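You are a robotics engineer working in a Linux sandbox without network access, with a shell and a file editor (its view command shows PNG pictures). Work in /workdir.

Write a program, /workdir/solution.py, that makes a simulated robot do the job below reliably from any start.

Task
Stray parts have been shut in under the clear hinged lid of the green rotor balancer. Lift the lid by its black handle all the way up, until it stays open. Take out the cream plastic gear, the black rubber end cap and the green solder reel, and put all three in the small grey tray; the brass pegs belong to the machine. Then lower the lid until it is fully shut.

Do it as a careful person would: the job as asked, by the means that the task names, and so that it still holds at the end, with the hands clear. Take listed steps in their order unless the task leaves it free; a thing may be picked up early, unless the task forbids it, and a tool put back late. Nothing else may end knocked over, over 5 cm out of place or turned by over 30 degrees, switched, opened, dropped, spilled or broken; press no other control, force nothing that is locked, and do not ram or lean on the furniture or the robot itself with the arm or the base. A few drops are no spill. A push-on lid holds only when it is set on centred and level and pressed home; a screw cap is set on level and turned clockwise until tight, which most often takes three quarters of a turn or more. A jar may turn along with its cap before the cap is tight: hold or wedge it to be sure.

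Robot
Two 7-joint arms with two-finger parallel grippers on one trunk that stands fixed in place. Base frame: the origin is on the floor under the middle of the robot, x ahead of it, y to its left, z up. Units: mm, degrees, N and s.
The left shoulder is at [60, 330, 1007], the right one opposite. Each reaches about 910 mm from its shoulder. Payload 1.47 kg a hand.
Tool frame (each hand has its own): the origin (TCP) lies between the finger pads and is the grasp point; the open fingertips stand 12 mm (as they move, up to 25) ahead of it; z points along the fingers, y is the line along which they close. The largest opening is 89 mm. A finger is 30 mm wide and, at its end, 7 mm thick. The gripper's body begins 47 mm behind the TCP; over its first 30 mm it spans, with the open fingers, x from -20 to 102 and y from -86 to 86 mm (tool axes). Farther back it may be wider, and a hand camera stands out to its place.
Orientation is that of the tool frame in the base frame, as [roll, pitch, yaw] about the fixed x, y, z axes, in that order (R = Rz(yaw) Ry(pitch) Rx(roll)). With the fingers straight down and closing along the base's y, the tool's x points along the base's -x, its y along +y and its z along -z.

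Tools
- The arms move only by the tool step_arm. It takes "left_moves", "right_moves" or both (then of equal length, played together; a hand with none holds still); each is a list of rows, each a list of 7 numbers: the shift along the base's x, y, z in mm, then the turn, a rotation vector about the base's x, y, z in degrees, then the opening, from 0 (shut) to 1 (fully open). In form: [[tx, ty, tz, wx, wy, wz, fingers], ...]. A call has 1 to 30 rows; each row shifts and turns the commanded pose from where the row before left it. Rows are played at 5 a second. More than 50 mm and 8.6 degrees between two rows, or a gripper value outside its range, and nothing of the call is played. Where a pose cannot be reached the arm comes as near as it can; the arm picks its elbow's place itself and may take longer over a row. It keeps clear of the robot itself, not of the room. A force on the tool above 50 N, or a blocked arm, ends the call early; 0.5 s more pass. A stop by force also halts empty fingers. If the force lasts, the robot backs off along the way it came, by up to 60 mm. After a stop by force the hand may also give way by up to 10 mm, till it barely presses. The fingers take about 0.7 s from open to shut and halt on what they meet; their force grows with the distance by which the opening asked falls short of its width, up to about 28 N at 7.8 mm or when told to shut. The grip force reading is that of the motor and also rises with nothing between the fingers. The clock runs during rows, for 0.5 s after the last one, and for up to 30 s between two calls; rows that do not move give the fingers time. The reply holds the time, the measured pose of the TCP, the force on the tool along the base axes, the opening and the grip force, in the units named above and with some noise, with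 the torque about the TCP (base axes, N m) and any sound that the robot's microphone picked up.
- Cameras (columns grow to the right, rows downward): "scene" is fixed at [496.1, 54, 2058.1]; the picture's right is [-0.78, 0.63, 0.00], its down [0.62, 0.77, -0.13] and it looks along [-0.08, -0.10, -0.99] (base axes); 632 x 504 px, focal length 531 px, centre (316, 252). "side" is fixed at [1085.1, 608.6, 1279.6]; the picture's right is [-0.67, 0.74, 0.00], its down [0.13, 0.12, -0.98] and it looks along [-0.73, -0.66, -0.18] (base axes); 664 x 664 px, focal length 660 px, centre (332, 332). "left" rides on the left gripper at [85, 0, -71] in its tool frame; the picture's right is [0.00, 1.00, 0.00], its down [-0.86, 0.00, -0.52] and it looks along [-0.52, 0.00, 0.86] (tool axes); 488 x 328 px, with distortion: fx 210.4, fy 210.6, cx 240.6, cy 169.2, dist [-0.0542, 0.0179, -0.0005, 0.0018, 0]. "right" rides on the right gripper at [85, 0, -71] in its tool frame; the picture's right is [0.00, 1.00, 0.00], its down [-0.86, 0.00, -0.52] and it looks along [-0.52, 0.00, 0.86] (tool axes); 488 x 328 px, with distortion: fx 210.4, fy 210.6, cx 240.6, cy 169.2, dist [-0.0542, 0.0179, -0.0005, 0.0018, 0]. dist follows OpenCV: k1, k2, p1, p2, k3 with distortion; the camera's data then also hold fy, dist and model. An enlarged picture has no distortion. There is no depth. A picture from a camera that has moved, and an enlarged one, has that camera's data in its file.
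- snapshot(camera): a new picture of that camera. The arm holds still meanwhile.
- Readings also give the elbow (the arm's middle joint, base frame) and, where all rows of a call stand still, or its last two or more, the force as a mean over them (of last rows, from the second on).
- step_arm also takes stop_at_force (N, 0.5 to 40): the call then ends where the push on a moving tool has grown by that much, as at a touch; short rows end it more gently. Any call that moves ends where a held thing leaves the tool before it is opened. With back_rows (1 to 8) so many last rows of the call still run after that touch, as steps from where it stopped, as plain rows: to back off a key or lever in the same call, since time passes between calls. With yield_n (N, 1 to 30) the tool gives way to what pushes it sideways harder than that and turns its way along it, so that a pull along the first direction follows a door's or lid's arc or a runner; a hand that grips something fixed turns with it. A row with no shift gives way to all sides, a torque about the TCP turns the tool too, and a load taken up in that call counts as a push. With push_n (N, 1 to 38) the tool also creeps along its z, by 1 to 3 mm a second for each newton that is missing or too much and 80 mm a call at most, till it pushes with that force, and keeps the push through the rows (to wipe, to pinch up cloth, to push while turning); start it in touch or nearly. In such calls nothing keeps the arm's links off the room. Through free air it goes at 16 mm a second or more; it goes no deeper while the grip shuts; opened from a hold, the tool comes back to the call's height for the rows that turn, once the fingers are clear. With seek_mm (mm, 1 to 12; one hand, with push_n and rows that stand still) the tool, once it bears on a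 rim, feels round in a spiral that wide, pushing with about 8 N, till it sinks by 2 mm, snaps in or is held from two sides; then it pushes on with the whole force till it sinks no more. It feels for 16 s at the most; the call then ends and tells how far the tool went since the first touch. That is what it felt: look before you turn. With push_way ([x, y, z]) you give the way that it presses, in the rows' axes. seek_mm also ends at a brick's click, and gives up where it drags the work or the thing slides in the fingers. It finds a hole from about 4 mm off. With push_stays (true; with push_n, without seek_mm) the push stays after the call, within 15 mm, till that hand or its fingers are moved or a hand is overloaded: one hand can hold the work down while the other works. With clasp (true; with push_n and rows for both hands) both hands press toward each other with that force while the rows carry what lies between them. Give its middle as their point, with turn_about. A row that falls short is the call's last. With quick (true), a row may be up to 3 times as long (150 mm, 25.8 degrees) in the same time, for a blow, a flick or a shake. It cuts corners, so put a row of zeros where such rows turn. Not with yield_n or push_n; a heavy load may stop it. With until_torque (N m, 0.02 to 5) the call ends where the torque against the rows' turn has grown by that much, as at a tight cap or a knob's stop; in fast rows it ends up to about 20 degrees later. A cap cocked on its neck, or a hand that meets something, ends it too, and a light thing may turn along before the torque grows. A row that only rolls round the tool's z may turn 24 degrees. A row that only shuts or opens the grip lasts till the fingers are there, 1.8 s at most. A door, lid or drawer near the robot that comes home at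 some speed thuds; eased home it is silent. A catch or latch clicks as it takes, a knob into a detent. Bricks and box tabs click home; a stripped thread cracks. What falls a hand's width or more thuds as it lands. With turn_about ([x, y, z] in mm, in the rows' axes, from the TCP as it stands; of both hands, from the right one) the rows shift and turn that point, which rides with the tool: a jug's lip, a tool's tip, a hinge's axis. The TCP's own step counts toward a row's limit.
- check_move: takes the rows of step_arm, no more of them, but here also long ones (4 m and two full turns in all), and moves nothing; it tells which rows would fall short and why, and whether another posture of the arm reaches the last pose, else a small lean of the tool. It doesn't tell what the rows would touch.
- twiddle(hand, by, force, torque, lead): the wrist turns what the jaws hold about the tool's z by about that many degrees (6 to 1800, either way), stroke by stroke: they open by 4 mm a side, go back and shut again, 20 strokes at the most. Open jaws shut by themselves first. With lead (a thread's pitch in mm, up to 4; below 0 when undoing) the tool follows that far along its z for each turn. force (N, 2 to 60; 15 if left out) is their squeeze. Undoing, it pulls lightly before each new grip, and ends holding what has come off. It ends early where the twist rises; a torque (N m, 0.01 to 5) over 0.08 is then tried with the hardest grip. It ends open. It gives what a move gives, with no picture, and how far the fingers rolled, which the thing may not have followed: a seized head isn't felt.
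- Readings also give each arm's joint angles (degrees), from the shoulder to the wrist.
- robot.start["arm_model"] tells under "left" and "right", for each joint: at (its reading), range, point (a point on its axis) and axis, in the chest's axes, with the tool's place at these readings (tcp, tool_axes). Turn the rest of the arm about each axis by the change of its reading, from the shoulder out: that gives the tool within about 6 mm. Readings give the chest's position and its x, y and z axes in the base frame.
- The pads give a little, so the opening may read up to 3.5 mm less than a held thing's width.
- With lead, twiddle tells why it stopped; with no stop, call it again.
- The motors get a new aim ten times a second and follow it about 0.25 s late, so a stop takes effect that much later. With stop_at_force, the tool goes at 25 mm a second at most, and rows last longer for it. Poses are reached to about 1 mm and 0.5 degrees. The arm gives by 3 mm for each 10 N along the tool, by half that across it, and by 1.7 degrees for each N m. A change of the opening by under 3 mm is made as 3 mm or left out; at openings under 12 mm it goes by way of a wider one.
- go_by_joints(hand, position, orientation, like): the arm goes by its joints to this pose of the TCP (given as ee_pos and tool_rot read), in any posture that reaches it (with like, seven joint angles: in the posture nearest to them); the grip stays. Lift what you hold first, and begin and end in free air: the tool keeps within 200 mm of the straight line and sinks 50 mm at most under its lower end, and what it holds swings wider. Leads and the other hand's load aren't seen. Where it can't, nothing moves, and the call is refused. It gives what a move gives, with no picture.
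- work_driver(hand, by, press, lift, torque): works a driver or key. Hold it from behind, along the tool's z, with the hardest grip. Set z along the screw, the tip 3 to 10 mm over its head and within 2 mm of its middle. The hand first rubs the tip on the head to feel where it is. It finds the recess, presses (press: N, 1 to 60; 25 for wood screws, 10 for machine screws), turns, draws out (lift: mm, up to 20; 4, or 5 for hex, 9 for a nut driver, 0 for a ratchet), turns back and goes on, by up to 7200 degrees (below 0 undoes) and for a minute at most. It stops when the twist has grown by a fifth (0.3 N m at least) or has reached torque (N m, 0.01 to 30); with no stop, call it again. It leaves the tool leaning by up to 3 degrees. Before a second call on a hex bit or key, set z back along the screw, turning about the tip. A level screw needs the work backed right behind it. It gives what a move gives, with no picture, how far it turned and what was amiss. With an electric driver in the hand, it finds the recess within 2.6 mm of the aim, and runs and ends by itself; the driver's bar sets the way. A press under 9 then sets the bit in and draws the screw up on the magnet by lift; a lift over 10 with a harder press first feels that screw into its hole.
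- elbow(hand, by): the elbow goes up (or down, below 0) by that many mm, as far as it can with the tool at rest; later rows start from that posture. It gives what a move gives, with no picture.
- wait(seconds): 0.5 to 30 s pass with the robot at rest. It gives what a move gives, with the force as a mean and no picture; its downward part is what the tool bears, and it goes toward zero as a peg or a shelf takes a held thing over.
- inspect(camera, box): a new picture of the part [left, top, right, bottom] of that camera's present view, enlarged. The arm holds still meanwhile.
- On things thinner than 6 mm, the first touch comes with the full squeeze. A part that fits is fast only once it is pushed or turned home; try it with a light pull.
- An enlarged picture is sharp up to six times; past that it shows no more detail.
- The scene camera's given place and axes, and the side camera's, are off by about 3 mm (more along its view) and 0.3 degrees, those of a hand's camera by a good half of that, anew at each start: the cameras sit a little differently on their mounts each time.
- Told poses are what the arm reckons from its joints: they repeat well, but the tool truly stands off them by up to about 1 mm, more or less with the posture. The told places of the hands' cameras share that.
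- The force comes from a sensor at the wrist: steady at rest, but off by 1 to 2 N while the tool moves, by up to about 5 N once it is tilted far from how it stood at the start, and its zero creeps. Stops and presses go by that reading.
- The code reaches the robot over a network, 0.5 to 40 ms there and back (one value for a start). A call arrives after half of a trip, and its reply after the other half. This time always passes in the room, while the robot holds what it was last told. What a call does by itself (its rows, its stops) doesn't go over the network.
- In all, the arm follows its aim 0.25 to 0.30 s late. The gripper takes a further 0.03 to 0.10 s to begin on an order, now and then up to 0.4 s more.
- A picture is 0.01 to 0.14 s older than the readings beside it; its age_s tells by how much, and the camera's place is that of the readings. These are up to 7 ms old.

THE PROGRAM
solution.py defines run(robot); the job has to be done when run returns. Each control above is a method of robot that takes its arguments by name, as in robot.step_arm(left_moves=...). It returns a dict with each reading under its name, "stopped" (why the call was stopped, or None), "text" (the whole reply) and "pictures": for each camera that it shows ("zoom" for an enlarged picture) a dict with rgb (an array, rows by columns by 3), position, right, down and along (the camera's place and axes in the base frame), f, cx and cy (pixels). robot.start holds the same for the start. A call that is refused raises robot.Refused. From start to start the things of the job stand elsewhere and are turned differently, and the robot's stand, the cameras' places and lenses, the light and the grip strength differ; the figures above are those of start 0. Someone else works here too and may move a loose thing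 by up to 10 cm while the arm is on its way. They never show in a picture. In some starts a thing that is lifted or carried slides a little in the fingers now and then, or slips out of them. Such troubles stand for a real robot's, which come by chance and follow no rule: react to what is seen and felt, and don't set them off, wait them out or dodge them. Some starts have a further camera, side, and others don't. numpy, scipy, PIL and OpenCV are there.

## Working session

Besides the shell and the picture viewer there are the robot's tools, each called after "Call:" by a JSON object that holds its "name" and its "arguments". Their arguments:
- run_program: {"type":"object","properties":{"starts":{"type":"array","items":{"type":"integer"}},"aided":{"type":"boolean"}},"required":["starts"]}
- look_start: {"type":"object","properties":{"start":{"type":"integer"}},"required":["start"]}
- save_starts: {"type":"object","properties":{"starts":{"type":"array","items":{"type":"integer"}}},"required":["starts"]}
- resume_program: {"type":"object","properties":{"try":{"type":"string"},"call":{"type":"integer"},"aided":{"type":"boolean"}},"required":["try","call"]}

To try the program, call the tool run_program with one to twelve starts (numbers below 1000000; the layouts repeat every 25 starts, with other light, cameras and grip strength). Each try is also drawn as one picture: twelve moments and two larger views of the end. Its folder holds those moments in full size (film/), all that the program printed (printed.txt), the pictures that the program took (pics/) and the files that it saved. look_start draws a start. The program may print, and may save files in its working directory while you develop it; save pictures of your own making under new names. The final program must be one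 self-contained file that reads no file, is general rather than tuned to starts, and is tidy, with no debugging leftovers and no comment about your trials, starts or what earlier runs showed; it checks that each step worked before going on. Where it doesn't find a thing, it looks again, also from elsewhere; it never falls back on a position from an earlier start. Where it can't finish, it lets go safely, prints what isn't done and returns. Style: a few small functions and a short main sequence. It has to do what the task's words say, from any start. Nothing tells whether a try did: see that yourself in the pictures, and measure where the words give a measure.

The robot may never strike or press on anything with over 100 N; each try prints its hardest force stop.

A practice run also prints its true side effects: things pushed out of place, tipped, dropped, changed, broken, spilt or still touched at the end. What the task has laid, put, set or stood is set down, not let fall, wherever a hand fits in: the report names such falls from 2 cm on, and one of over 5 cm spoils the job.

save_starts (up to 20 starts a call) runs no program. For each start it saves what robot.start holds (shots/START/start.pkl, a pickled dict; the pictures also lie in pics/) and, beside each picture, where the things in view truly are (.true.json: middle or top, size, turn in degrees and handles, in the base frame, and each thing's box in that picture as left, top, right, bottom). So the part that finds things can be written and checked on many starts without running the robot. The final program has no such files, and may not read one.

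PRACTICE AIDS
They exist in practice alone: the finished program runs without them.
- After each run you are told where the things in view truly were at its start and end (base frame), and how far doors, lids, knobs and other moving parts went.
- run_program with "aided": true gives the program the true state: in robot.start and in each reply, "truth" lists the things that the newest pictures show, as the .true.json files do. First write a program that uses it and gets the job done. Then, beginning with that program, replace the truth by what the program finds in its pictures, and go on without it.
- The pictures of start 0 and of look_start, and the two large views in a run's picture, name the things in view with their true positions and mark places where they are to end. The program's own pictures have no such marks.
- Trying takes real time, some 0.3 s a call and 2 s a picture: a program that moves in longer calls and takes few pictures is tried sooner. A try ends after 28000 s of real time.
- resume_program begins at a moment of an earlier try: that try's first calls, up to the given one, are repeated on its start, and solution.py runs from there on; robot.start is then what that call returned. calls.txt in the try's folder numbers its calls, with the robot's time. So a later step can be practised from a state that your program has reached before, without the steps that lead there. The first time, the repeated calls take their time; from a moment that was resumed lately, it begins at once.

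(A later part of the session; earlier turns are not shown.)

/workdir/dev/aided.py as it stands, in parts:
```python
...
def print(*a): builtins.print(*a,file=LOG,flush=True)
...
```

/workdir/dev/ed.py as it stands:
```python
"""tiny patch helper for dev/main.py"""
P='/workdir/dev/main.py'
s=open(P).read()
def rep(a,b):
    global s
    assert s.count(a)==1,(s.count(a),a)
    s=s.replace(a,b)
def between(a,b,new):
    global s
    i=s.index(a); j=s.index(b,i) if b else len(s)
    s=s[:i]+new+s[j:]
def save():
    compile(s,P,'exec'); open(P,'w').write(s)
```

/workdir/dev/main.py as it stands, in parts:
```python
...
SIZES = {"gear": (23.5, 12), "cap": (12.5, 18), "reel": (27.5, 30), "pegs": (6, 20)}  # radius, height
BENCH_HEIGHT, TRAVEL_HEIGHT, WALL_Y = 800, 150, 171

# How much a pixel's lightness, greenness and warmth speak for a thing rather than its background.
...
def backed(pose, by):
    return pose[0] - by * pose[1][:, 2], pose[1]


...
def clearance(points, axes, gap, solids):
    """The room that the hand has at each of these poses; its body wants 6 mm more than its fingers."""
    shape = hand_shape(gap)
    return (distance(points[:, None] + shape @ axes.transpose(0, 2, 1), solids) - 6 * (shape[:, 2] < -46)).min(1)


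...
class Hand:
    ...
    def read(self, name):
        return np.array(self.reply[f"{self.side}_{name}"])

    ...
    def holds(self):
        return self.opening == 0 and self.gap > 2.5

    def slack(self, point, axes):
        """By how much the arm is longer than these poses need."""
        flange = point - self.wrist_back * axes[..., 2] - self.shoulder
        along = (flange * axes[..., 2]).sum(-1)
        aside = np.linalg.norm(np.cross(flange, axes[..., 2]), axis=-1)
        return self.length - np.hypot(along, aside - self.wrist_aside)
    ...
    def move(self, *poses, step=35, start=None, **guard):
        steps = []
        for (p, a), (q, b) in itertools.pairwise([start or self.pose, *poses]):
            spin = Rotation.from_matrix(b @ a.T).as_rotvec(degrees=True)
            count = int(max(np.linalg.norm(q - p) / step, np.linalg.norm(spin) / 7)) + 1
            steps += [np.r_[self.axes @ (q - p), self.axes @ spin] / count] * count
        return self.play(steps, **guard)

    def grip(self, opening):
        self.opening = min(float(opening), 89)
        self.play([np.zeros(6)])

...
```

View /workdir/dev/m1.png

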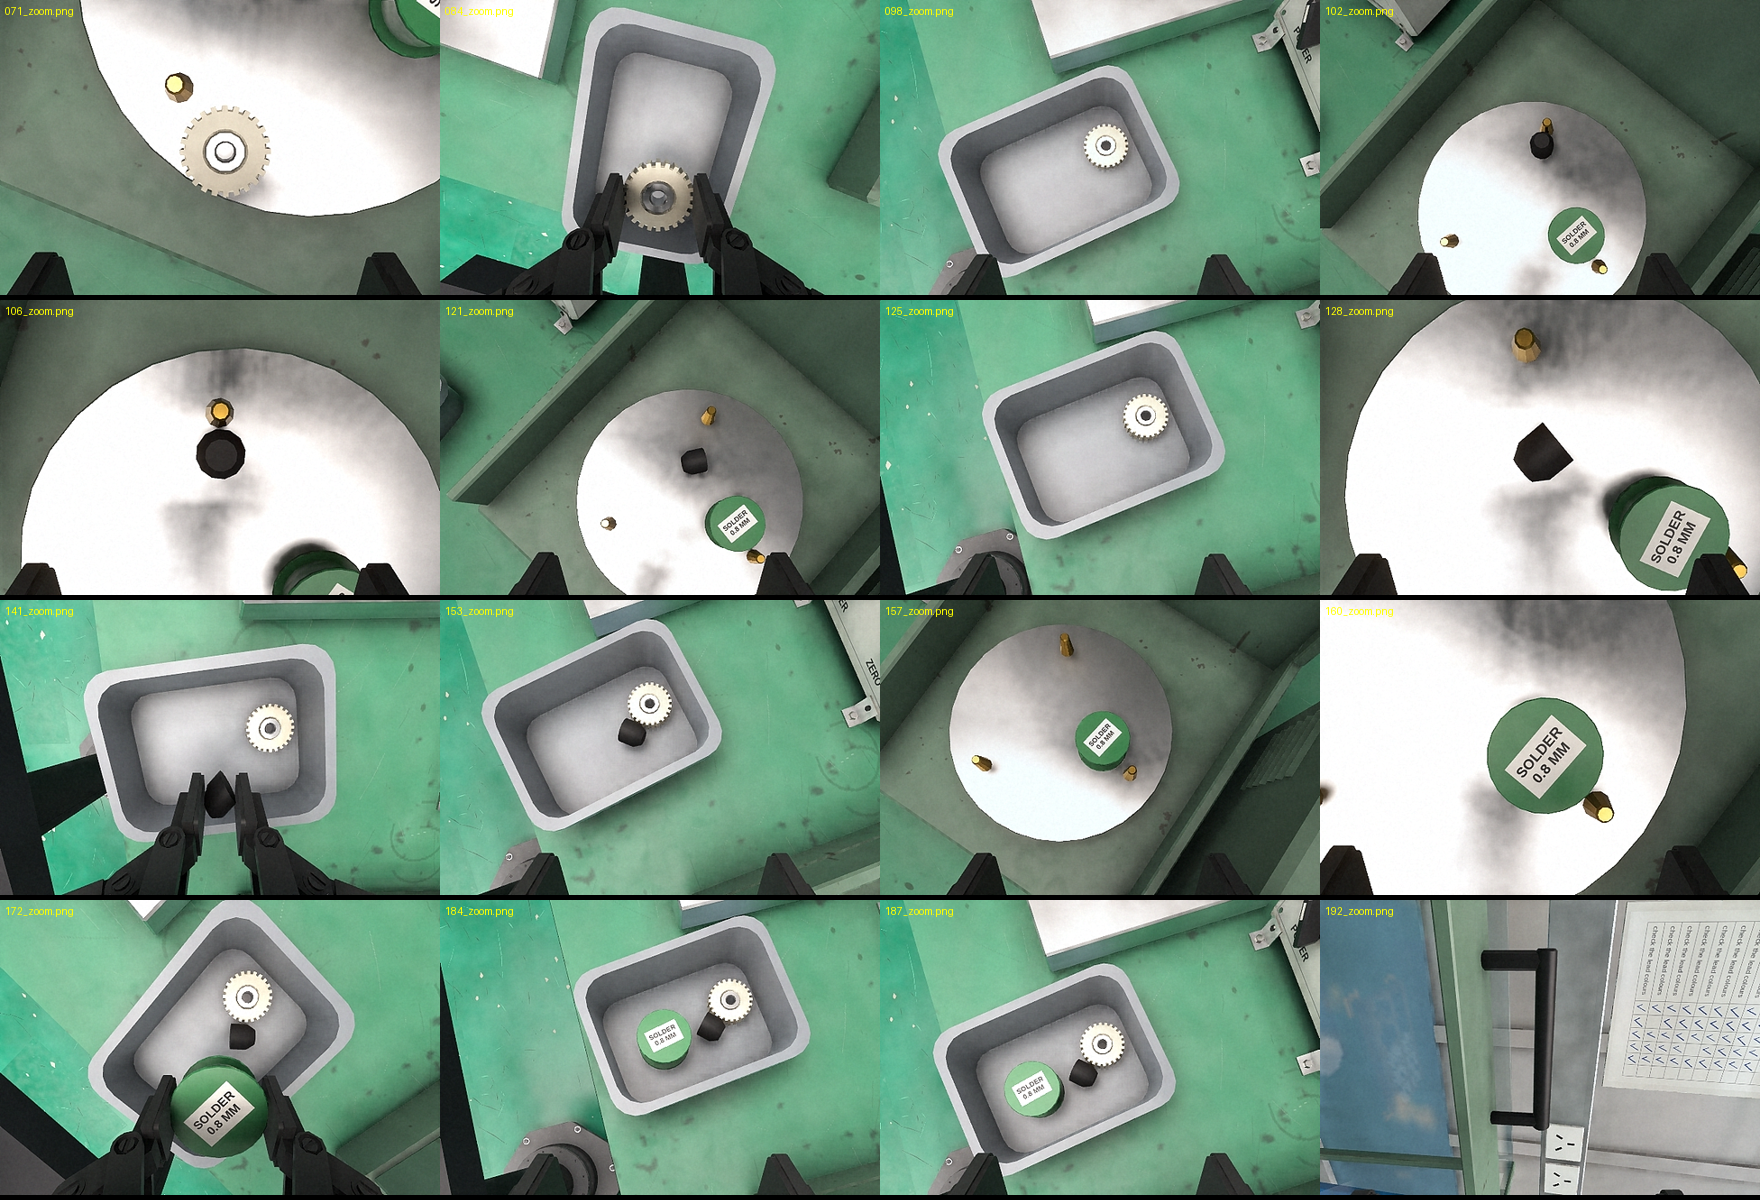

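```bash
cd /workdir && ls runs/024_start5010/pics | grep -v json | sed -n 20,45p | tr '\n' ' '; cat > solution.py <<'EOF'
import numpy as np, cv2
def show(tag, r):
    cap = [t for t in r.get("truth", []) if "cap" in t.get("name", "")]
    print(tag, "pos", r["right_ee_pos"], "gap", r["right_finger_gap"], "grip", r["right_gripper_force"], "F", r["right_wrist_force"],
          "cap", [{k: v for k, v in c.items() if k in ("middle", "size", "top")} for c in cap])
def look(robot, tag):
    r = robot.snapshot(camera="right")
    cv2.imwrite(f"dbg_{tag}.png", r["pictures"]["right"]["rgb"][..., ::-1])
    show(tag + " (look)", r if "right_ee_pos" in r else robot.wait(seconds=0.5))
def run(robot):
    show("start", robot.start); look(robot, "0")
    gap = robot.start["right_finger_gap"]; o = (gap + 10) / 89
    show("opened", robot.step_arm(right_moves=[[0,0,0,0,0,0,o]] * 3)); look(robot, "1")
    for i in range(2):
        show("up", robot.step_arm(right_moves=[[0,0,9.3,0,0,0,o]] * 3 + [[0,0,0,0,0,0,o]] * 2)); look(robot, f"{2+i}")
EOF
```

```text
064_zoom.png 067_right.png 068_zoom.png 070_right.png 071_zoom.png 083_right.png 084_zoom.png 097_right.png 098_zoom.png 101_right.png 102_zoom.png 105_right.png 106_zoom.png 120_right.png 121_zoom.png 124_right.png 125_zoom.png 127_right.png 128_zoom.png 140_right.png 141_zoom.png 152_right.png 153_zoom.png 156_right.png 157_zoom.png 159_right.png 
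```

Call:
{"name": "resume_program", "arguments": {"try": "024_start5010", "call": 120, "aided": true}}

```text
start 5010: the program ran to its end; ended at 225 s after 11 calls; force stops 0; side effects: cap is still touched; picture: runs/025_start5010/film.png
truly, at the start (base frame, mm): rotor balancer guard middle [680.0, -180.0, 983.0], turned to -0.0 degrees (shut 0.0, open 95.0); nylon planet gear middle [608.0, -169.0, 872.0], turned -170.0 degrees; parts tray middle [512.0, 193.0, 825.0], turned -174.0 degrees; axle end cap middle [772.0, -142.0, 878.0], turned -56.0 degrees; solder reel middle [719.0, -231.0, 881.0], turned -8.0 degrees; rotor balancer power switch middle [578.0, -429.0, 870.0], turned to -0.0 degrees (shut 0.0, open 90.0)
truly, at the end (base frame, mm): rotor balancer guard middle [914.0, -180.0, 1264.0], turned to 95.0 degrees (shut 0.0, open 95.0); nylon planet gear middle [565.0, 211.0, 810.0], turned -177.0 degrees; parts tray middle [512.0, 193.0, 825.0], turned -173.0 degrees; axle end cap middle [562.0, 168.0, 872.0], turned -52.0 degrees; solder reel middle [719.0, -231.0, 881.0], turned -9.0 degrees; gauss meter zero button middle [783.0, 151.0, 870.0], slid to -0.0 (shut 0.0, open 4.0); gauss meter power switch middle [778.0, 243.0, 870.0], turned to -0.0 degrees (shut 0.0, open 90.0); rotor bench weights drawer middle [573.0, 352.0, 686.0], slid to 0.0 (shut 0.0, open 332.0); rotor balancer spindle middle [710.0, -180.0, 860.0], turned to -0.0 degrees (shut 0.0, open 360.0); gauss meter probe arm middle [767.0, 450.0, 1096.0], turned to 75.0 degrees (shut 0.0, open 75.0)
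truly, parts that move: rotor balancer guard turns from 0 (shut) to 95 (open) degrees: -0 at the start, -0 to 95 on the way, 95 at the end; rotor balancer power switch turns from 0 (shut) to 90 (open) degrees: -0 at the start, -0 to -0 on the way, -0 at the end; rotor balancer spindle turns from 0 (shut) to 360 (open) degrees: -0 at the start, -0 to -0 on the way, -0 at the end; rotor balancer start button slides from 0 (shut) to 4 (open) mm: -0 at the start, -0 to -0 on the way, -0 at the end; rotor bench rules drawer slides from 0 (shut) to 332 (open) mm: 0 at the start, 0 to 0 on the way, 0 at the end; rotor balancer stop button slides from 0 (shut) to 4 (open) mm: -0 at the start, -0 to -0 on the way, -0 at the end; gauss meter zero button slides from 0 (shut) to 4 (open) mm: -0 at the start, -0 to -0 on the way, -0 at the end; gauss meter power switch turns from 0 (shut) to 90 (open) degrees: -0 at the start, -0 to -0 on the way, -0 at the end
start pos [563.9, 164.4, 837.0] gap 21.1 grip 27.9 F [0.0, -0.4, 0.4] cap [{'size': [26.0, 26.0, 24.0]}]
0 (look) pos [563.9, 164.3, 836.9] gap 21.1 grip 28.6 F [0.0, -0.2, 0.4] cap [{'size': [26.0, 26.0, 24.0]}]
opened pos [563.9, 164.3, 837.0] gap 31.3 grip 0.7 F [0.2, -0.3, 0.4] cap [{'size': [26.0, 26.0, 24.0]}]
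1 (look) pos [563.9, 164.3, 837.0] gap 31.3 grip 0.2 F [0.1, -0.2, 0.5] cap [{'size': [26.0, 26.0, 24.0]}]
up pos [563.8, 164.1, 864.7] gap 31.3 grip 0.5 F [0.1, -0.4, 0.3] cap [{'size': [26.0, 26.0, 24.0]}]
2 (look) pos [563.8, 164.1, 864.6] gap 31.3 grip 0.7 F [0.1, -0.2, 0.1] cap [{'size': [26.0, 26.0, 24.0]}]
up pos [564.2, 164.0, 892.9] gap 31.3 grip 0.2 F [0.2, -0.2, 0.2] cap [{'size': [26.0, 26.0, 24.0]}]
3 (look) pos [564.2, 164.0, 892.7] gap 31.3 grip 0.5 F [0.2, -0.3, 0.2] cap [{'size': [26.0, 26.0, 24.0]}]
```

```bash
cd /workdir && cp solution.py dev/replay_release.py && cp dev/main.py solution.py && cmp solution.py runs/024_start5010/solution.py && echo restored && ls runs/025_start5010 && python3 - <<'EOF'
from PIL import Image, ImageDraw
import glob
fs=sorted(glob.glob('runs/025_start5010/**/dbg_*.png',recursive=True))
print(fs)
W,H=488,328
sheet=Image.new('RGB',(W*4,H*2))
for i,f in enumerate(fs):
    im=Image.open(f).convert('RGB')
    sheet.paste(im,(i*W,0))
    sheet.paste(im.crop((180,150,302,232+20)).resize((W,H+80)).crop((0,0,W,H)),(i*W,H))
    ImageDraw.Draw(sheet).text((i*W+5,5),f[-9:],fill=(255,255,0))
sheet.save('dev/m1.png')
EOF
```

```text
restored
calls.txt
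dbg_0.png
dbg_1.png
dbg_2.png
dbg_3.png
film
film.png
pics
printed.txt
solution.py
['runs/025_start5010/dbg_0.png', 'runs/025_start5010/dbg_1.png', 'runs/025_start5010/dbg_2.png', 'runs/025_start5010/dbg_3.png']
```

View /workdir/dev/m1.png

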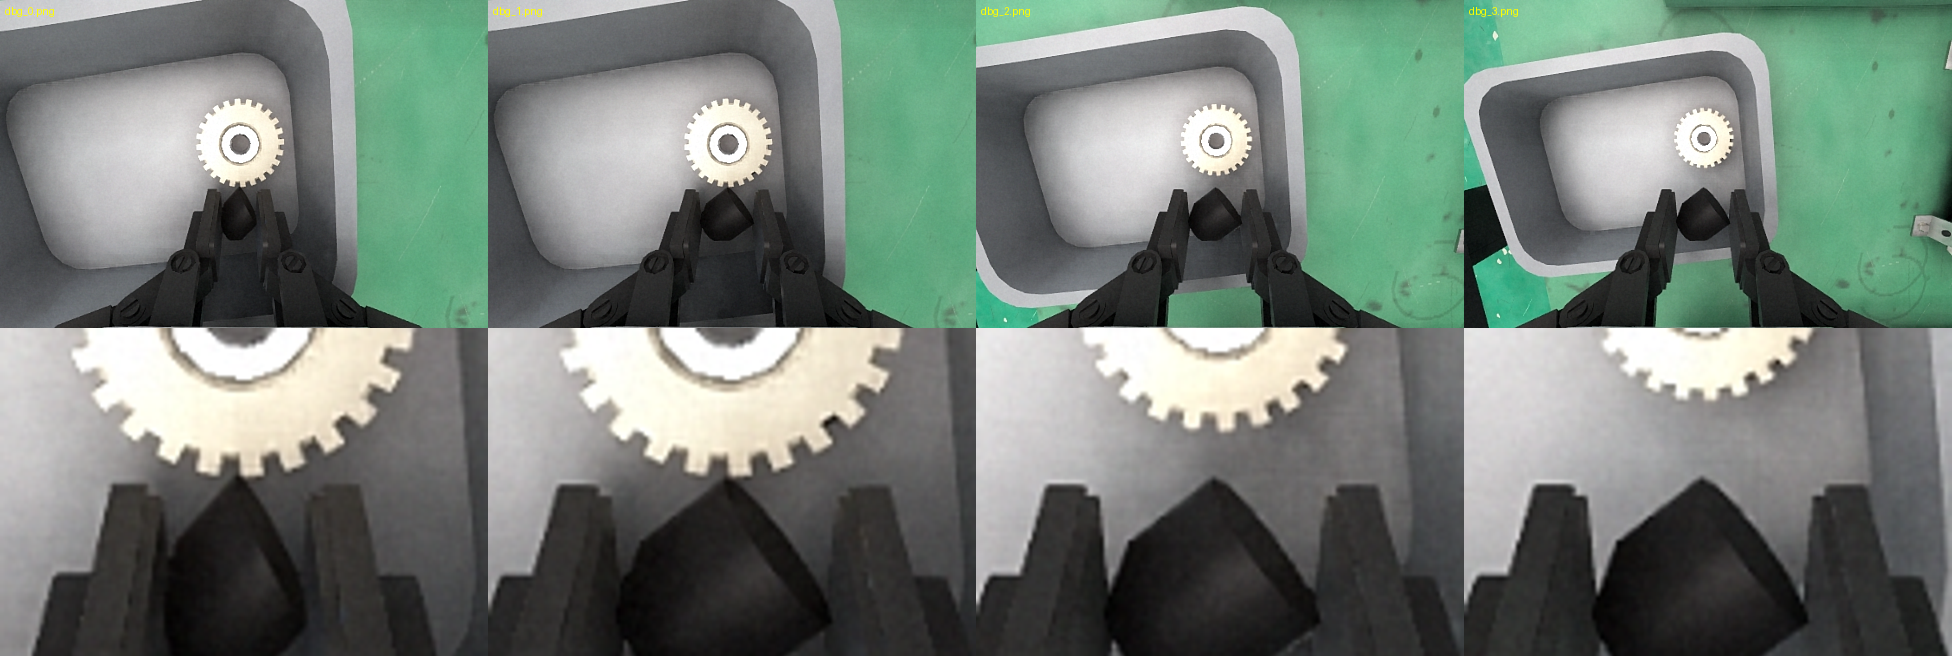

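```bash
cd /workdir && cat dev/lg.sh; cat dev/mk.sh; sed -n 1,200p dev/spy.py; ls runs/021_start111; grep -i -m12 "gap" runs/021_start111/*.txt | cut -c1-200
```

```text
#!/bin/sh
# compact log: lg.sh run [from] [to]
grep -vE "scores|swing|lid_angle|find_machine|unwind" /workdir/runs/$1/log.txt | sed -E 's/right hand out of reach, approached as far as the arm can: /short /; s/\(the readings.*//; s/; the commanded.*//; s/array//; s/ q \[.*//; s/\. / /g; s/ +/ /g; s/ -> None//' | cut -c1-170 | sed -n "${2:-1},${3:-999}p"
#!/bin/sh
# usage: mk.sh "dict of practice drops"
cd /workdir; cat dev/main.py dev/spy.py > solution.py; echo "DROP = ${1:-dict()}" >> solution.py


# ======== development logging ========
import pickle, builtins
np.set_printoptions(precision=1, suppress=True, linewidth=220)
TRUE, PICS, LOG, RNG = {}, [], open('log.txt', 'w'), np.random.default_rng()
NAMES = {"reel": "solder reel", "gear": "nylon planet gear", "cap": "axle end cap", "tray": "parts tray"}
def say(*a): builtins.print(*a, file=LOG, flush=True)
def note(reply):
    for t in reply.get('truth', []): TRUE[t['name']] = t
class Spy:
    def __init__(s, robot): s.r = robot; s.start = robot.start; s.Refused = robot.Refused; s.n = 0; s.drop = None
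    def __getattr__(s, n):
        def f(**k):
            if n == 'step_arm' and s.drop is not None:
                rows = k['right_moves']
                if s.drop < len(rows):
                    rows = [list(r) for r in rows[:s.drop + 2]]
                    for r in rows[s.drop:]: r[6] = (HAND[0].gap + 7) / 89
                    s.drop = None; r = s.r.step_arm(right_moves=rows); txt = r['text']
                    r = s.r.step_arm(right_moves=[[0] * 7] * 4); s.n += 2; note(r); r['stopped'] = 'dropped'
                    say('   DROP', s.n, 'at', HAND[0].local(np.array(r['right_ee_pos'])), [l for l in (txt + '\n' + r['text']).split('\n') if l.startswith('heard')]); return r
                s.drop -= len(rows)
            r = getattr(s.r, n)(**k); note(r); s.n += 1
            if n == 'inspect': s.zoom = r['pictures']['zoom']
            extra = [l[:150] for l in r['text'].split('\n') if not l.startswith(('t:', 'left_', 'right_', 'chest', 'right joints', 'left joints')) and 'as much as was asked' not in l]
            extra = [l for l in extra if not l.startswith('stops so far')]
            if n in ('step_arm', 'wait') and extra: say('   !', s.n, extra)
            if n == 'go_by_joints': say('   unwind', s.n, HAND[0].read('joint angles').round().astype(int).tolist()[:3], '->', np.round(r['right_joint angles']).astype(int).tolist(), extra)
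            return r
        return f
def state(hand):
    return f"#{hand.robot.n} t {hand.reply['t']} p {hand.pose[0].round()} gap {hand.gap} q {hand.read('joint angles').round().astype(int).tolist()}"
def true(hand, n):
    t = TRUE.get(NAMES[n]); return (hand.local(np.array(t['centre'])).round(), t.get('tilt')) if t else (np.full(3, np.nan), None)
HAND, DROPS = [], {}
def wrap(name):
    f = globals()[name]
    def g(hand, *a, **k):
        part = ([x for x in a if isinstance(x, str)] + [None])[0]
        if name == 'put' and DROPS.get(part, 0) < DROP.get(part, 0): DROPS[part] = DROPS.get(part, 0) + 1; hand.robot.drop = int(RNG.integers(1, max(5, min(30, np.linalg.norm((a[0].places['tray'] - hand.pose[0])[:2]) / 10))))
        try: r = f(hand, *a, **k)
        except Trouble as e: say(name, 'TROUBLE', e, state(hand)); raise
        if name == 'put': hand.robot.drop = None
        args = [getattr(x, '__name__', x) if not isinstance(x, float) else round(float(x), 1) for x in a if isinstance(x, (str, int, float)) or callable(x)]
        res = round(float(r), 1) if isinstance(r, float) else r
        if name == 'find_machine' and TRUE: res = f"origin err {hand.origin - (np.array(TRUE['rotor balancer guard']['pivot']) - HINGE)} yaw {heading_of(hand.axes[:, 0]):.2f} lens {hand.lens_offset}"
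        if name in ('pick', 'put'): res = f"{res} true {true(hand, part)} hdg {heading_of(hand.pose[1][:, 0]):.0f}"
        if name in ('swing', 'lid_angle'): res = f"{res} lid {TRUE.get('rotor balancer guard', {}).get('now')} F {hand.read('wrist_force')}"
        say(name, args, '->', res, state(hand)); return r
    globals()[name] = g
for n in 'find_machine swing lid_angle pick touch_down put'.split(): wrap(n)
_look, _notice, _search, SC = Hand.look, Scene.notice, search, []
def search(*a):
    r = _search(*a); SC.append(round(float(r[1]), 2)); return r
def look(hand, target, radius):
    HAND[:] = [hand]
    if SC: say('   scores', SC); SC.clear()
    v = _look(hand, target, radius)
    PICS.append(dict(tag=f'r{radius}', zoom=hand.robot.zoom, truth=dict(TRUE), pose=hand.pose, origin=hand.origin, axes=hand.axes, lens=hand.lens_offset, gap=hand.gap, holds=hand.holds, target=np.array(target)))
    return v
def notice(scene, view, spot, *a):
    old = dict(scene.places); _notice(scene, view, spot, *a); hand = HAND[0]
    say(f'   pic {len(PICS) - 1} #{hand.robot.n} at', spot.round(), SC, *[f"{n} {scene.places[n].round()} err {np.linalg.norm((scene.places[n] - true(hand, n)[0])[:2]):.0f}" for n in ('tray', *PARTS) if scene.places[n] is not old[n]]); SC.clear()
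Hand.look, Scene.notice = look, notice
_run = run
def run(robot):
    note(robot.start)
    try: _run(Spy(robot))
    finally: say('   scores', SC); pickle.dump(PICS, open('pics.pkl', 'wb'))
calls.txt
film
film.png
log.txt
pics
pics.pkl
printed.txt
solution.py
runs/021_start111/log.txt:find_machine [] -> origin err [-1.1 -1.9 -0.2] yaw 0.18 lens [-1.8 -0.4 -0.6] #16 t 18.9 p [-108.   -0.  213.] gap 88.8 q [54, -47, 15, 159, -39, 53, -4]
runs/021_start111/log.txt:swing ['bar_grip', 0.0, 90.0, 2] -> 90.0 lid 89.6 F [-7.  -0.8 -5.4] #32 t 48.0 p [308. -23. 652.] gap 11.5 q [28, 13, -5, 62, -40, 37, -50]
runs/021_start111/log.txt:swing ['bar_grip', 90.0, 90, 0.1] -> 90 lid 89.6 F [-7.  -0.8 -5.4] #32 t 48.0 p [308. -23. 652.] gap 11.5 q [28, 13, -5, 62, -40, 37, -50]
runs/021_start111/log.txt:lid_angle [] -> 90.2 lid 89.6 F [-0.1 -0.1 -0.3] #37 t 52.5 p [226. -21. 671.] gap 88.8 q [32, -2, -2, 76, -48, 40, -43]
runs/021_start111/log.txt:swing ['bar_push', 89.2, 93.5, 1] -> 93.5 lid 92.9 F [-6.7  0.2 -0.6] #42 t 61.7 p [313. -41. 656.] gap 0.0 q [29, 8, -14, 79, -26, 4, -62]
runs/021_start111/log.txt:swing ['bar_push', 93.5, 96.5, 0.1] -> 95.0 lid 95.0 F [-4.2 -0.1 -1.4] #44 t 67.8 p [329. -41. 658.] gap 0.0 q [28, 12, -16, 75, -27, 1, -60]
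runs/021_start111/log.txt:lid_angle [95.0] -> 95.0 lid 95.0 F [-0.4 -0.1 -0.3] #48 t 70.8 p [227. -21. 671.] gap 88.8 q [45, -2, -15, 76, -48, 41, -43]
runs/021_start111/log.txt:touch_down [35] -> -1.2 #65 t 102.5 p [306. -19.  90.] gap 62.7 q [29, 32, -10, 94, 6, 35, 1]
runs/021_start111/log.txt:pick ['gear'] -> True true (array([312., -18.,  72.]), 0) hdg 16 #67 t 105.0 p [306. -19.  96.] gap 47.6 q [29, 31, -10, 94, 6, 36, 1]
runs/021_start111/log.txt:touch_down [56.0] -> 0.1 #79 t 134.1 p [191. 341.  34.] gap 47.6 q [54, 63, -10, 48, 6, 49, 8]
runs/021_start111/log.txt:put ['gear'] -> None true (array([196., 345.,  10.]), 0) hdg 39 #82 t 138.6 p [191. 341.  91.] gap 57.7 q [54, 60, -10, 44, 5, 56, 8]
runs/021_start111/log.txt:touch_down [35] -> -1.3 #96 t 163.3 p [218. -76.  94.] gap 41.2 q [16, 21, -5, 104, 27, 53, -93]
```

```bash
cd /workdir && for p in cap gear reel; do echo "== $p: gap when held (tilt of the part)"; grep -h "^pick \['$p'\] -> True" runs/01[3-9]*/log.txt runs/02*/log.txt 2>/dev/null | sed -E 's/.*\]\), ([0-9None]+)\).* gap ([0-9.]+).*/\2(\1)/' | sort -n | tr '\n' ' '; echo; done; grep -n "gap + 10" dev/main.py
```

```text
== cap: gap when held (tilt of the part)
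16.8(90) 17.0(0) 17.1(0) 17.2(180) 17.3(0) 17.5(0) 17.5(0) 17.6(0) 17.6(0) 17.6(0) 17.6(0) 17.6(0) 17.6(0) 17.6(0) 17.6(0) 17.6(0) 17.7(0) 17.7(0) 17.8(0) 17.9(0) 17.9(0) 17.9(180) 18.0(0) 18.0(0) 18.1(0) 18.1(0) 18.1(1) 18.4(0) 18.5(0) 18.5(0) 18.5(0) 18.5(0) 19.2(0) 19.5(0) 20.0(91) 20.3(0) 20.4(0) 20.7(90) 21.1(0) 21.2(90) 21.2(90) 21.3(121) 21.5(89) 22.0(176) 
== gear: gap when held (tilt of the part)
44.3(0) 44.3(0) 44.4(0) 44.4(180) 44.5(180) 44.9(180) 45.0(0) 45.6(0) 45.9(0) 46.1(0) 46.1(0) 46.4(0) 46.5(0) 46.7(0) 46.7(0) 46.7(0) 46.8(0) 46.8(0) 46.9(42) 47.1(0) 47.2(0) 47.2(180) 47.2(180) 47.4(0) 47.5(0) 47.5(0) 47.5(0) 47.5(0) 47.6(0) 47.6(0) 47.6(0) 47.6(0) 47.6(0) 47.6(0) 47.6(0) 47.7(0) 48.0(0) 48.0(0) 48.0(1) 48.0(179) 48.0(180) 
== reel: gap when held (tilt of the part)
29.9(90) 29.9(90) 29.9(90) 53.1(0) 53.1(24) 53.1(24) 53.1(25) 53.5(0) 53.5(0) 53.5(0) 53.6(0) 53.6(29) 53.7(26) 53.9(0) 54.0(0) 54.4(0) 54.4(0) 54.5(180) 54.7(0) 54.9(0) 55.1(0) 55.2(0) 55.2(0) 55.3(162) 55.5(0) 55.5(0) 55.6(0) 55.6(0) 55.6(0) 55.6(0) 55.6(90) 55.6(90) 55.7(0) 55.7(0) 55.7(0) 55.7(0) 55.9(0) 55.9(0) 56.0(0) 56.1(0) 56.1(0) 62.9(90) 
678:    room = np.minimum(free[index] - radius, clearance(points, axes, hand.gap + 10, solids)).clip(None, 6)
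703:        hand.grip(hand.gap + 10)
737:            hand.grip(hand.gap + 10)
```

```bash
cd /workdir/dev && cp main.py main_v3.py && python3 - <<'EOF'
from ed import *
rep('''        return self.opening == 0 and self.gap > 2.5
''','''        return self.opening == 0 and self.gap > 2.5

    @property
    def loose(self):
        """The opening that frees what is held; the rubber cap is squashed in the grip and springs back."""
        return max(self.gap + 10, CAP_SPAN + 8)
''')
rep('''BENCH_HEIGHT, TRAVEL_HEIGHT, WALL_Y = 800, 150, 171
''','''CAP_SPAN = 32  # from corner to corner
BENCH_HEIGHT, TRAVEL_HEIGHT, WALL_Y = 800, 150, 171
''')
rep("clearance(points, axes, hand.gap + 10, solids)","clearance(points, axes, hand.loose, solids)")
rep('''        hand.grip(hand.gap + 10)
        hand.move(backed(hand.pose, 60), step=12)''','''        hand.grip(hand.loose)
        hand.move(backed(hand.pose, 60), step=12)''')
rep('''            hand.grip(hand.gap + 10)
            withdraw''','''            hand.grip(hand.loose)
            withdraw''')
save()
EOF
diff main_v3.py main.py; cd /workdir; sed -i 's/o = (gap + 10) \/ 89/o = max(gap + 10, 40) \/ 89/' dev/replay_release.py; cp dev/replay_release.py solution.py
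```

```text
23a24
> CAP_SPAN = 32  # from corner to corner
178a180,184
>     @property
>     def loose(self):
>         """The opening that frees what is held; the rubber cap is squashed in the grip and springs back."""
>         return max(self.gap + 10, CAP_SPAN + 8)
> 
678c684
<     room = np.minimum(free[index] - radius, clearance(points, axes, hand.gap + 10, solids)).clip(None, 6)
---
>     room = np.minimum(free[index] - radius, clearance(points, axes, hand.loose, solids)).clip(None, 6)
703c709
<         hand.grip(hand.gap + 10)
---
>         hand.grip(hand.loose)
737c743
<             hand.grip(hand.gap + 10)
---
>             hand.grip(hand.loose)
```

Call:
{"name": "resume_program", "arguments": {"try": "024_start5010", "call": 120, "aided": true}}

```text
start 5010: the program ran to its end; ended at 225 s after 11 calls; force stops 0; side effects: none; picture: runs/026_start5010/film.png
truly, at the start (base frame, mm): rotor balancer guard middle [680.0, -180.0, 983.0], turned to -0.0 degrees (shut 0.0, open 95.0); nylon planet gear middle [608.0, -169.0, 872.0], turned -170.0 degrees; parts tray middle [512.0, 193.0, 825.0], turned -174.0 degrees; axle end cap middle [772.0, -142.0, 878.0], turned -56.0 degrees; solder reel middle [719.0, -231.0, 881.0], turned -8.0 degrees; rotor balancer power switch middle [578.0, -429.0, 870.0], turned to -0.0 degrees (shut 0.0, open 90.0)
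truly, at the end (base frame, mm): rotor balancer guard middle [914.0, -180.0, 1264.0], turned to 95.0 degrees (shut 0.0, open 95.0); nylon planet gear middle [565.0, 211.0, 810.0], turned -177.0 degrees; parts tray middle [512.0, 193.0, 825.0], turned -173.0 degrees; axle end cap middle [562.0, 169.0, 817.0], turned -53.0 degrees; solder reel middle [719.0, -231.0, 881.0], turned -9.0 degrees; gauss meter zero button middle [783.0, 151.0, 870.0], slid to -0.0 (shut 0.0, open 4.0); gauss meter power switch middle [778.0, 243.0, 870.0], turned to -0.0 degrees (shut 0.0, open 90.0); rotor bench weights drawer middle [573.0, 352.0, 686.0], slid to 0.0 (shut 0.0, open 332.0); rotor balancer spindle middle [710.0, -180.0, 860.0], turned to -0.0 degrees (shut 0.0, open 360.0); gauss meter probe arm middle [767.0, 450.0, 1096.0], turned to 75.0 degrees (shut 0.0, open 75.0)
truly, parts that move: rotor balancer guard turns from 0 (shut) to 95 (open) degrees: -0 at the start, -0 to 95 on the way, 95 at the end; rotor balancer power switch turns from 0 (shut) to 90 (open) degrees: -0 at the start, -0 to -0 on the way, -0 at the end; gauss meter zero button slides from 0 (shut) to 4 (open) mm: -0 at the start, -0 to -0 on the way, -0 at the end; gauss meter power switch turns from 0 (shut) to 90 (open) degrees: -0 at the start, -0 to -0 on the way, -0 at the end; rotor bench weights drawer slides from 0 (shut) to 332 (open) mm: 0 at the start, 0 to 0 on the way, 0 at the end; rotor balancer spindle turns from 0 (shut) to 360 (open) degrees: -0 at the start, -0 to -0 on the way, -0 at the end; gauss meter probe arm turns from 0 (shut) to 75 (open) degrees: 75 at the start, 75 to 75 on the way, 75 at the end
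start pos [563.9, 164.4, 837.0] gap 21.1 grip 27.9 F [0.0, -0.4, 0.4] cap [{'size': [26.0, 26.0, 24.0]}]
0 (look) pos [563.9, 164.3, 836.9] gap 21.7 grip 28.5 F [0.2, -0.4, 0.3] cap [{'size': [26.0, 26.0, 24.0]}]
opened pos [563.9, 164.3, 837.0] gap 40.0 grip 0.1 F [0.2, -0.2, 0.3] cap [{'size': [26.0, 26.0, 24.0]}]
1 (look) pos [563.9, 164.4, 837.0] gap 40.0 grip 0.0 F [0.2, -0.3, 0.3] cap [{'size': [26.0, 26.0, 24.0]}]
up pos [563.8, 164.1, 864.2] gap 40.0 grip 0.1 F [0.4, -0.2, 0.3] cap [{'size': [26.0, 26.0, 24.0]}]
2 (look) pos [563.8, 164.1, 864.1] gap 40.0 grip 0.1 F [0.2, -0.1, 0.2] cap [{'size': [26.0, 26.0, 24.0]}]
up pos [564.0, 164.0, 892.6] gap 40.0 grip 0.1 F [0.0, -0.2, 0.3] cap [{'size': [26.0, 26.0, 24.0]}]
3 (look) pos [564.0, 164.0, 892.5] gap 40.0 grip 0.1 F [0.0, -0.2, 0.2] cap [{'size': [26.0, 26.0, 24.0]}]
```

```bash
cd /workdir && cp dev/main.py solution.py && python3 -c "import ast;ast.parse(open('solution.py').read())" && head -1 solution.py
```

```text
"""Open the rotor balancer's lid, put the stray parts in the tray and shut the lid again."""
```

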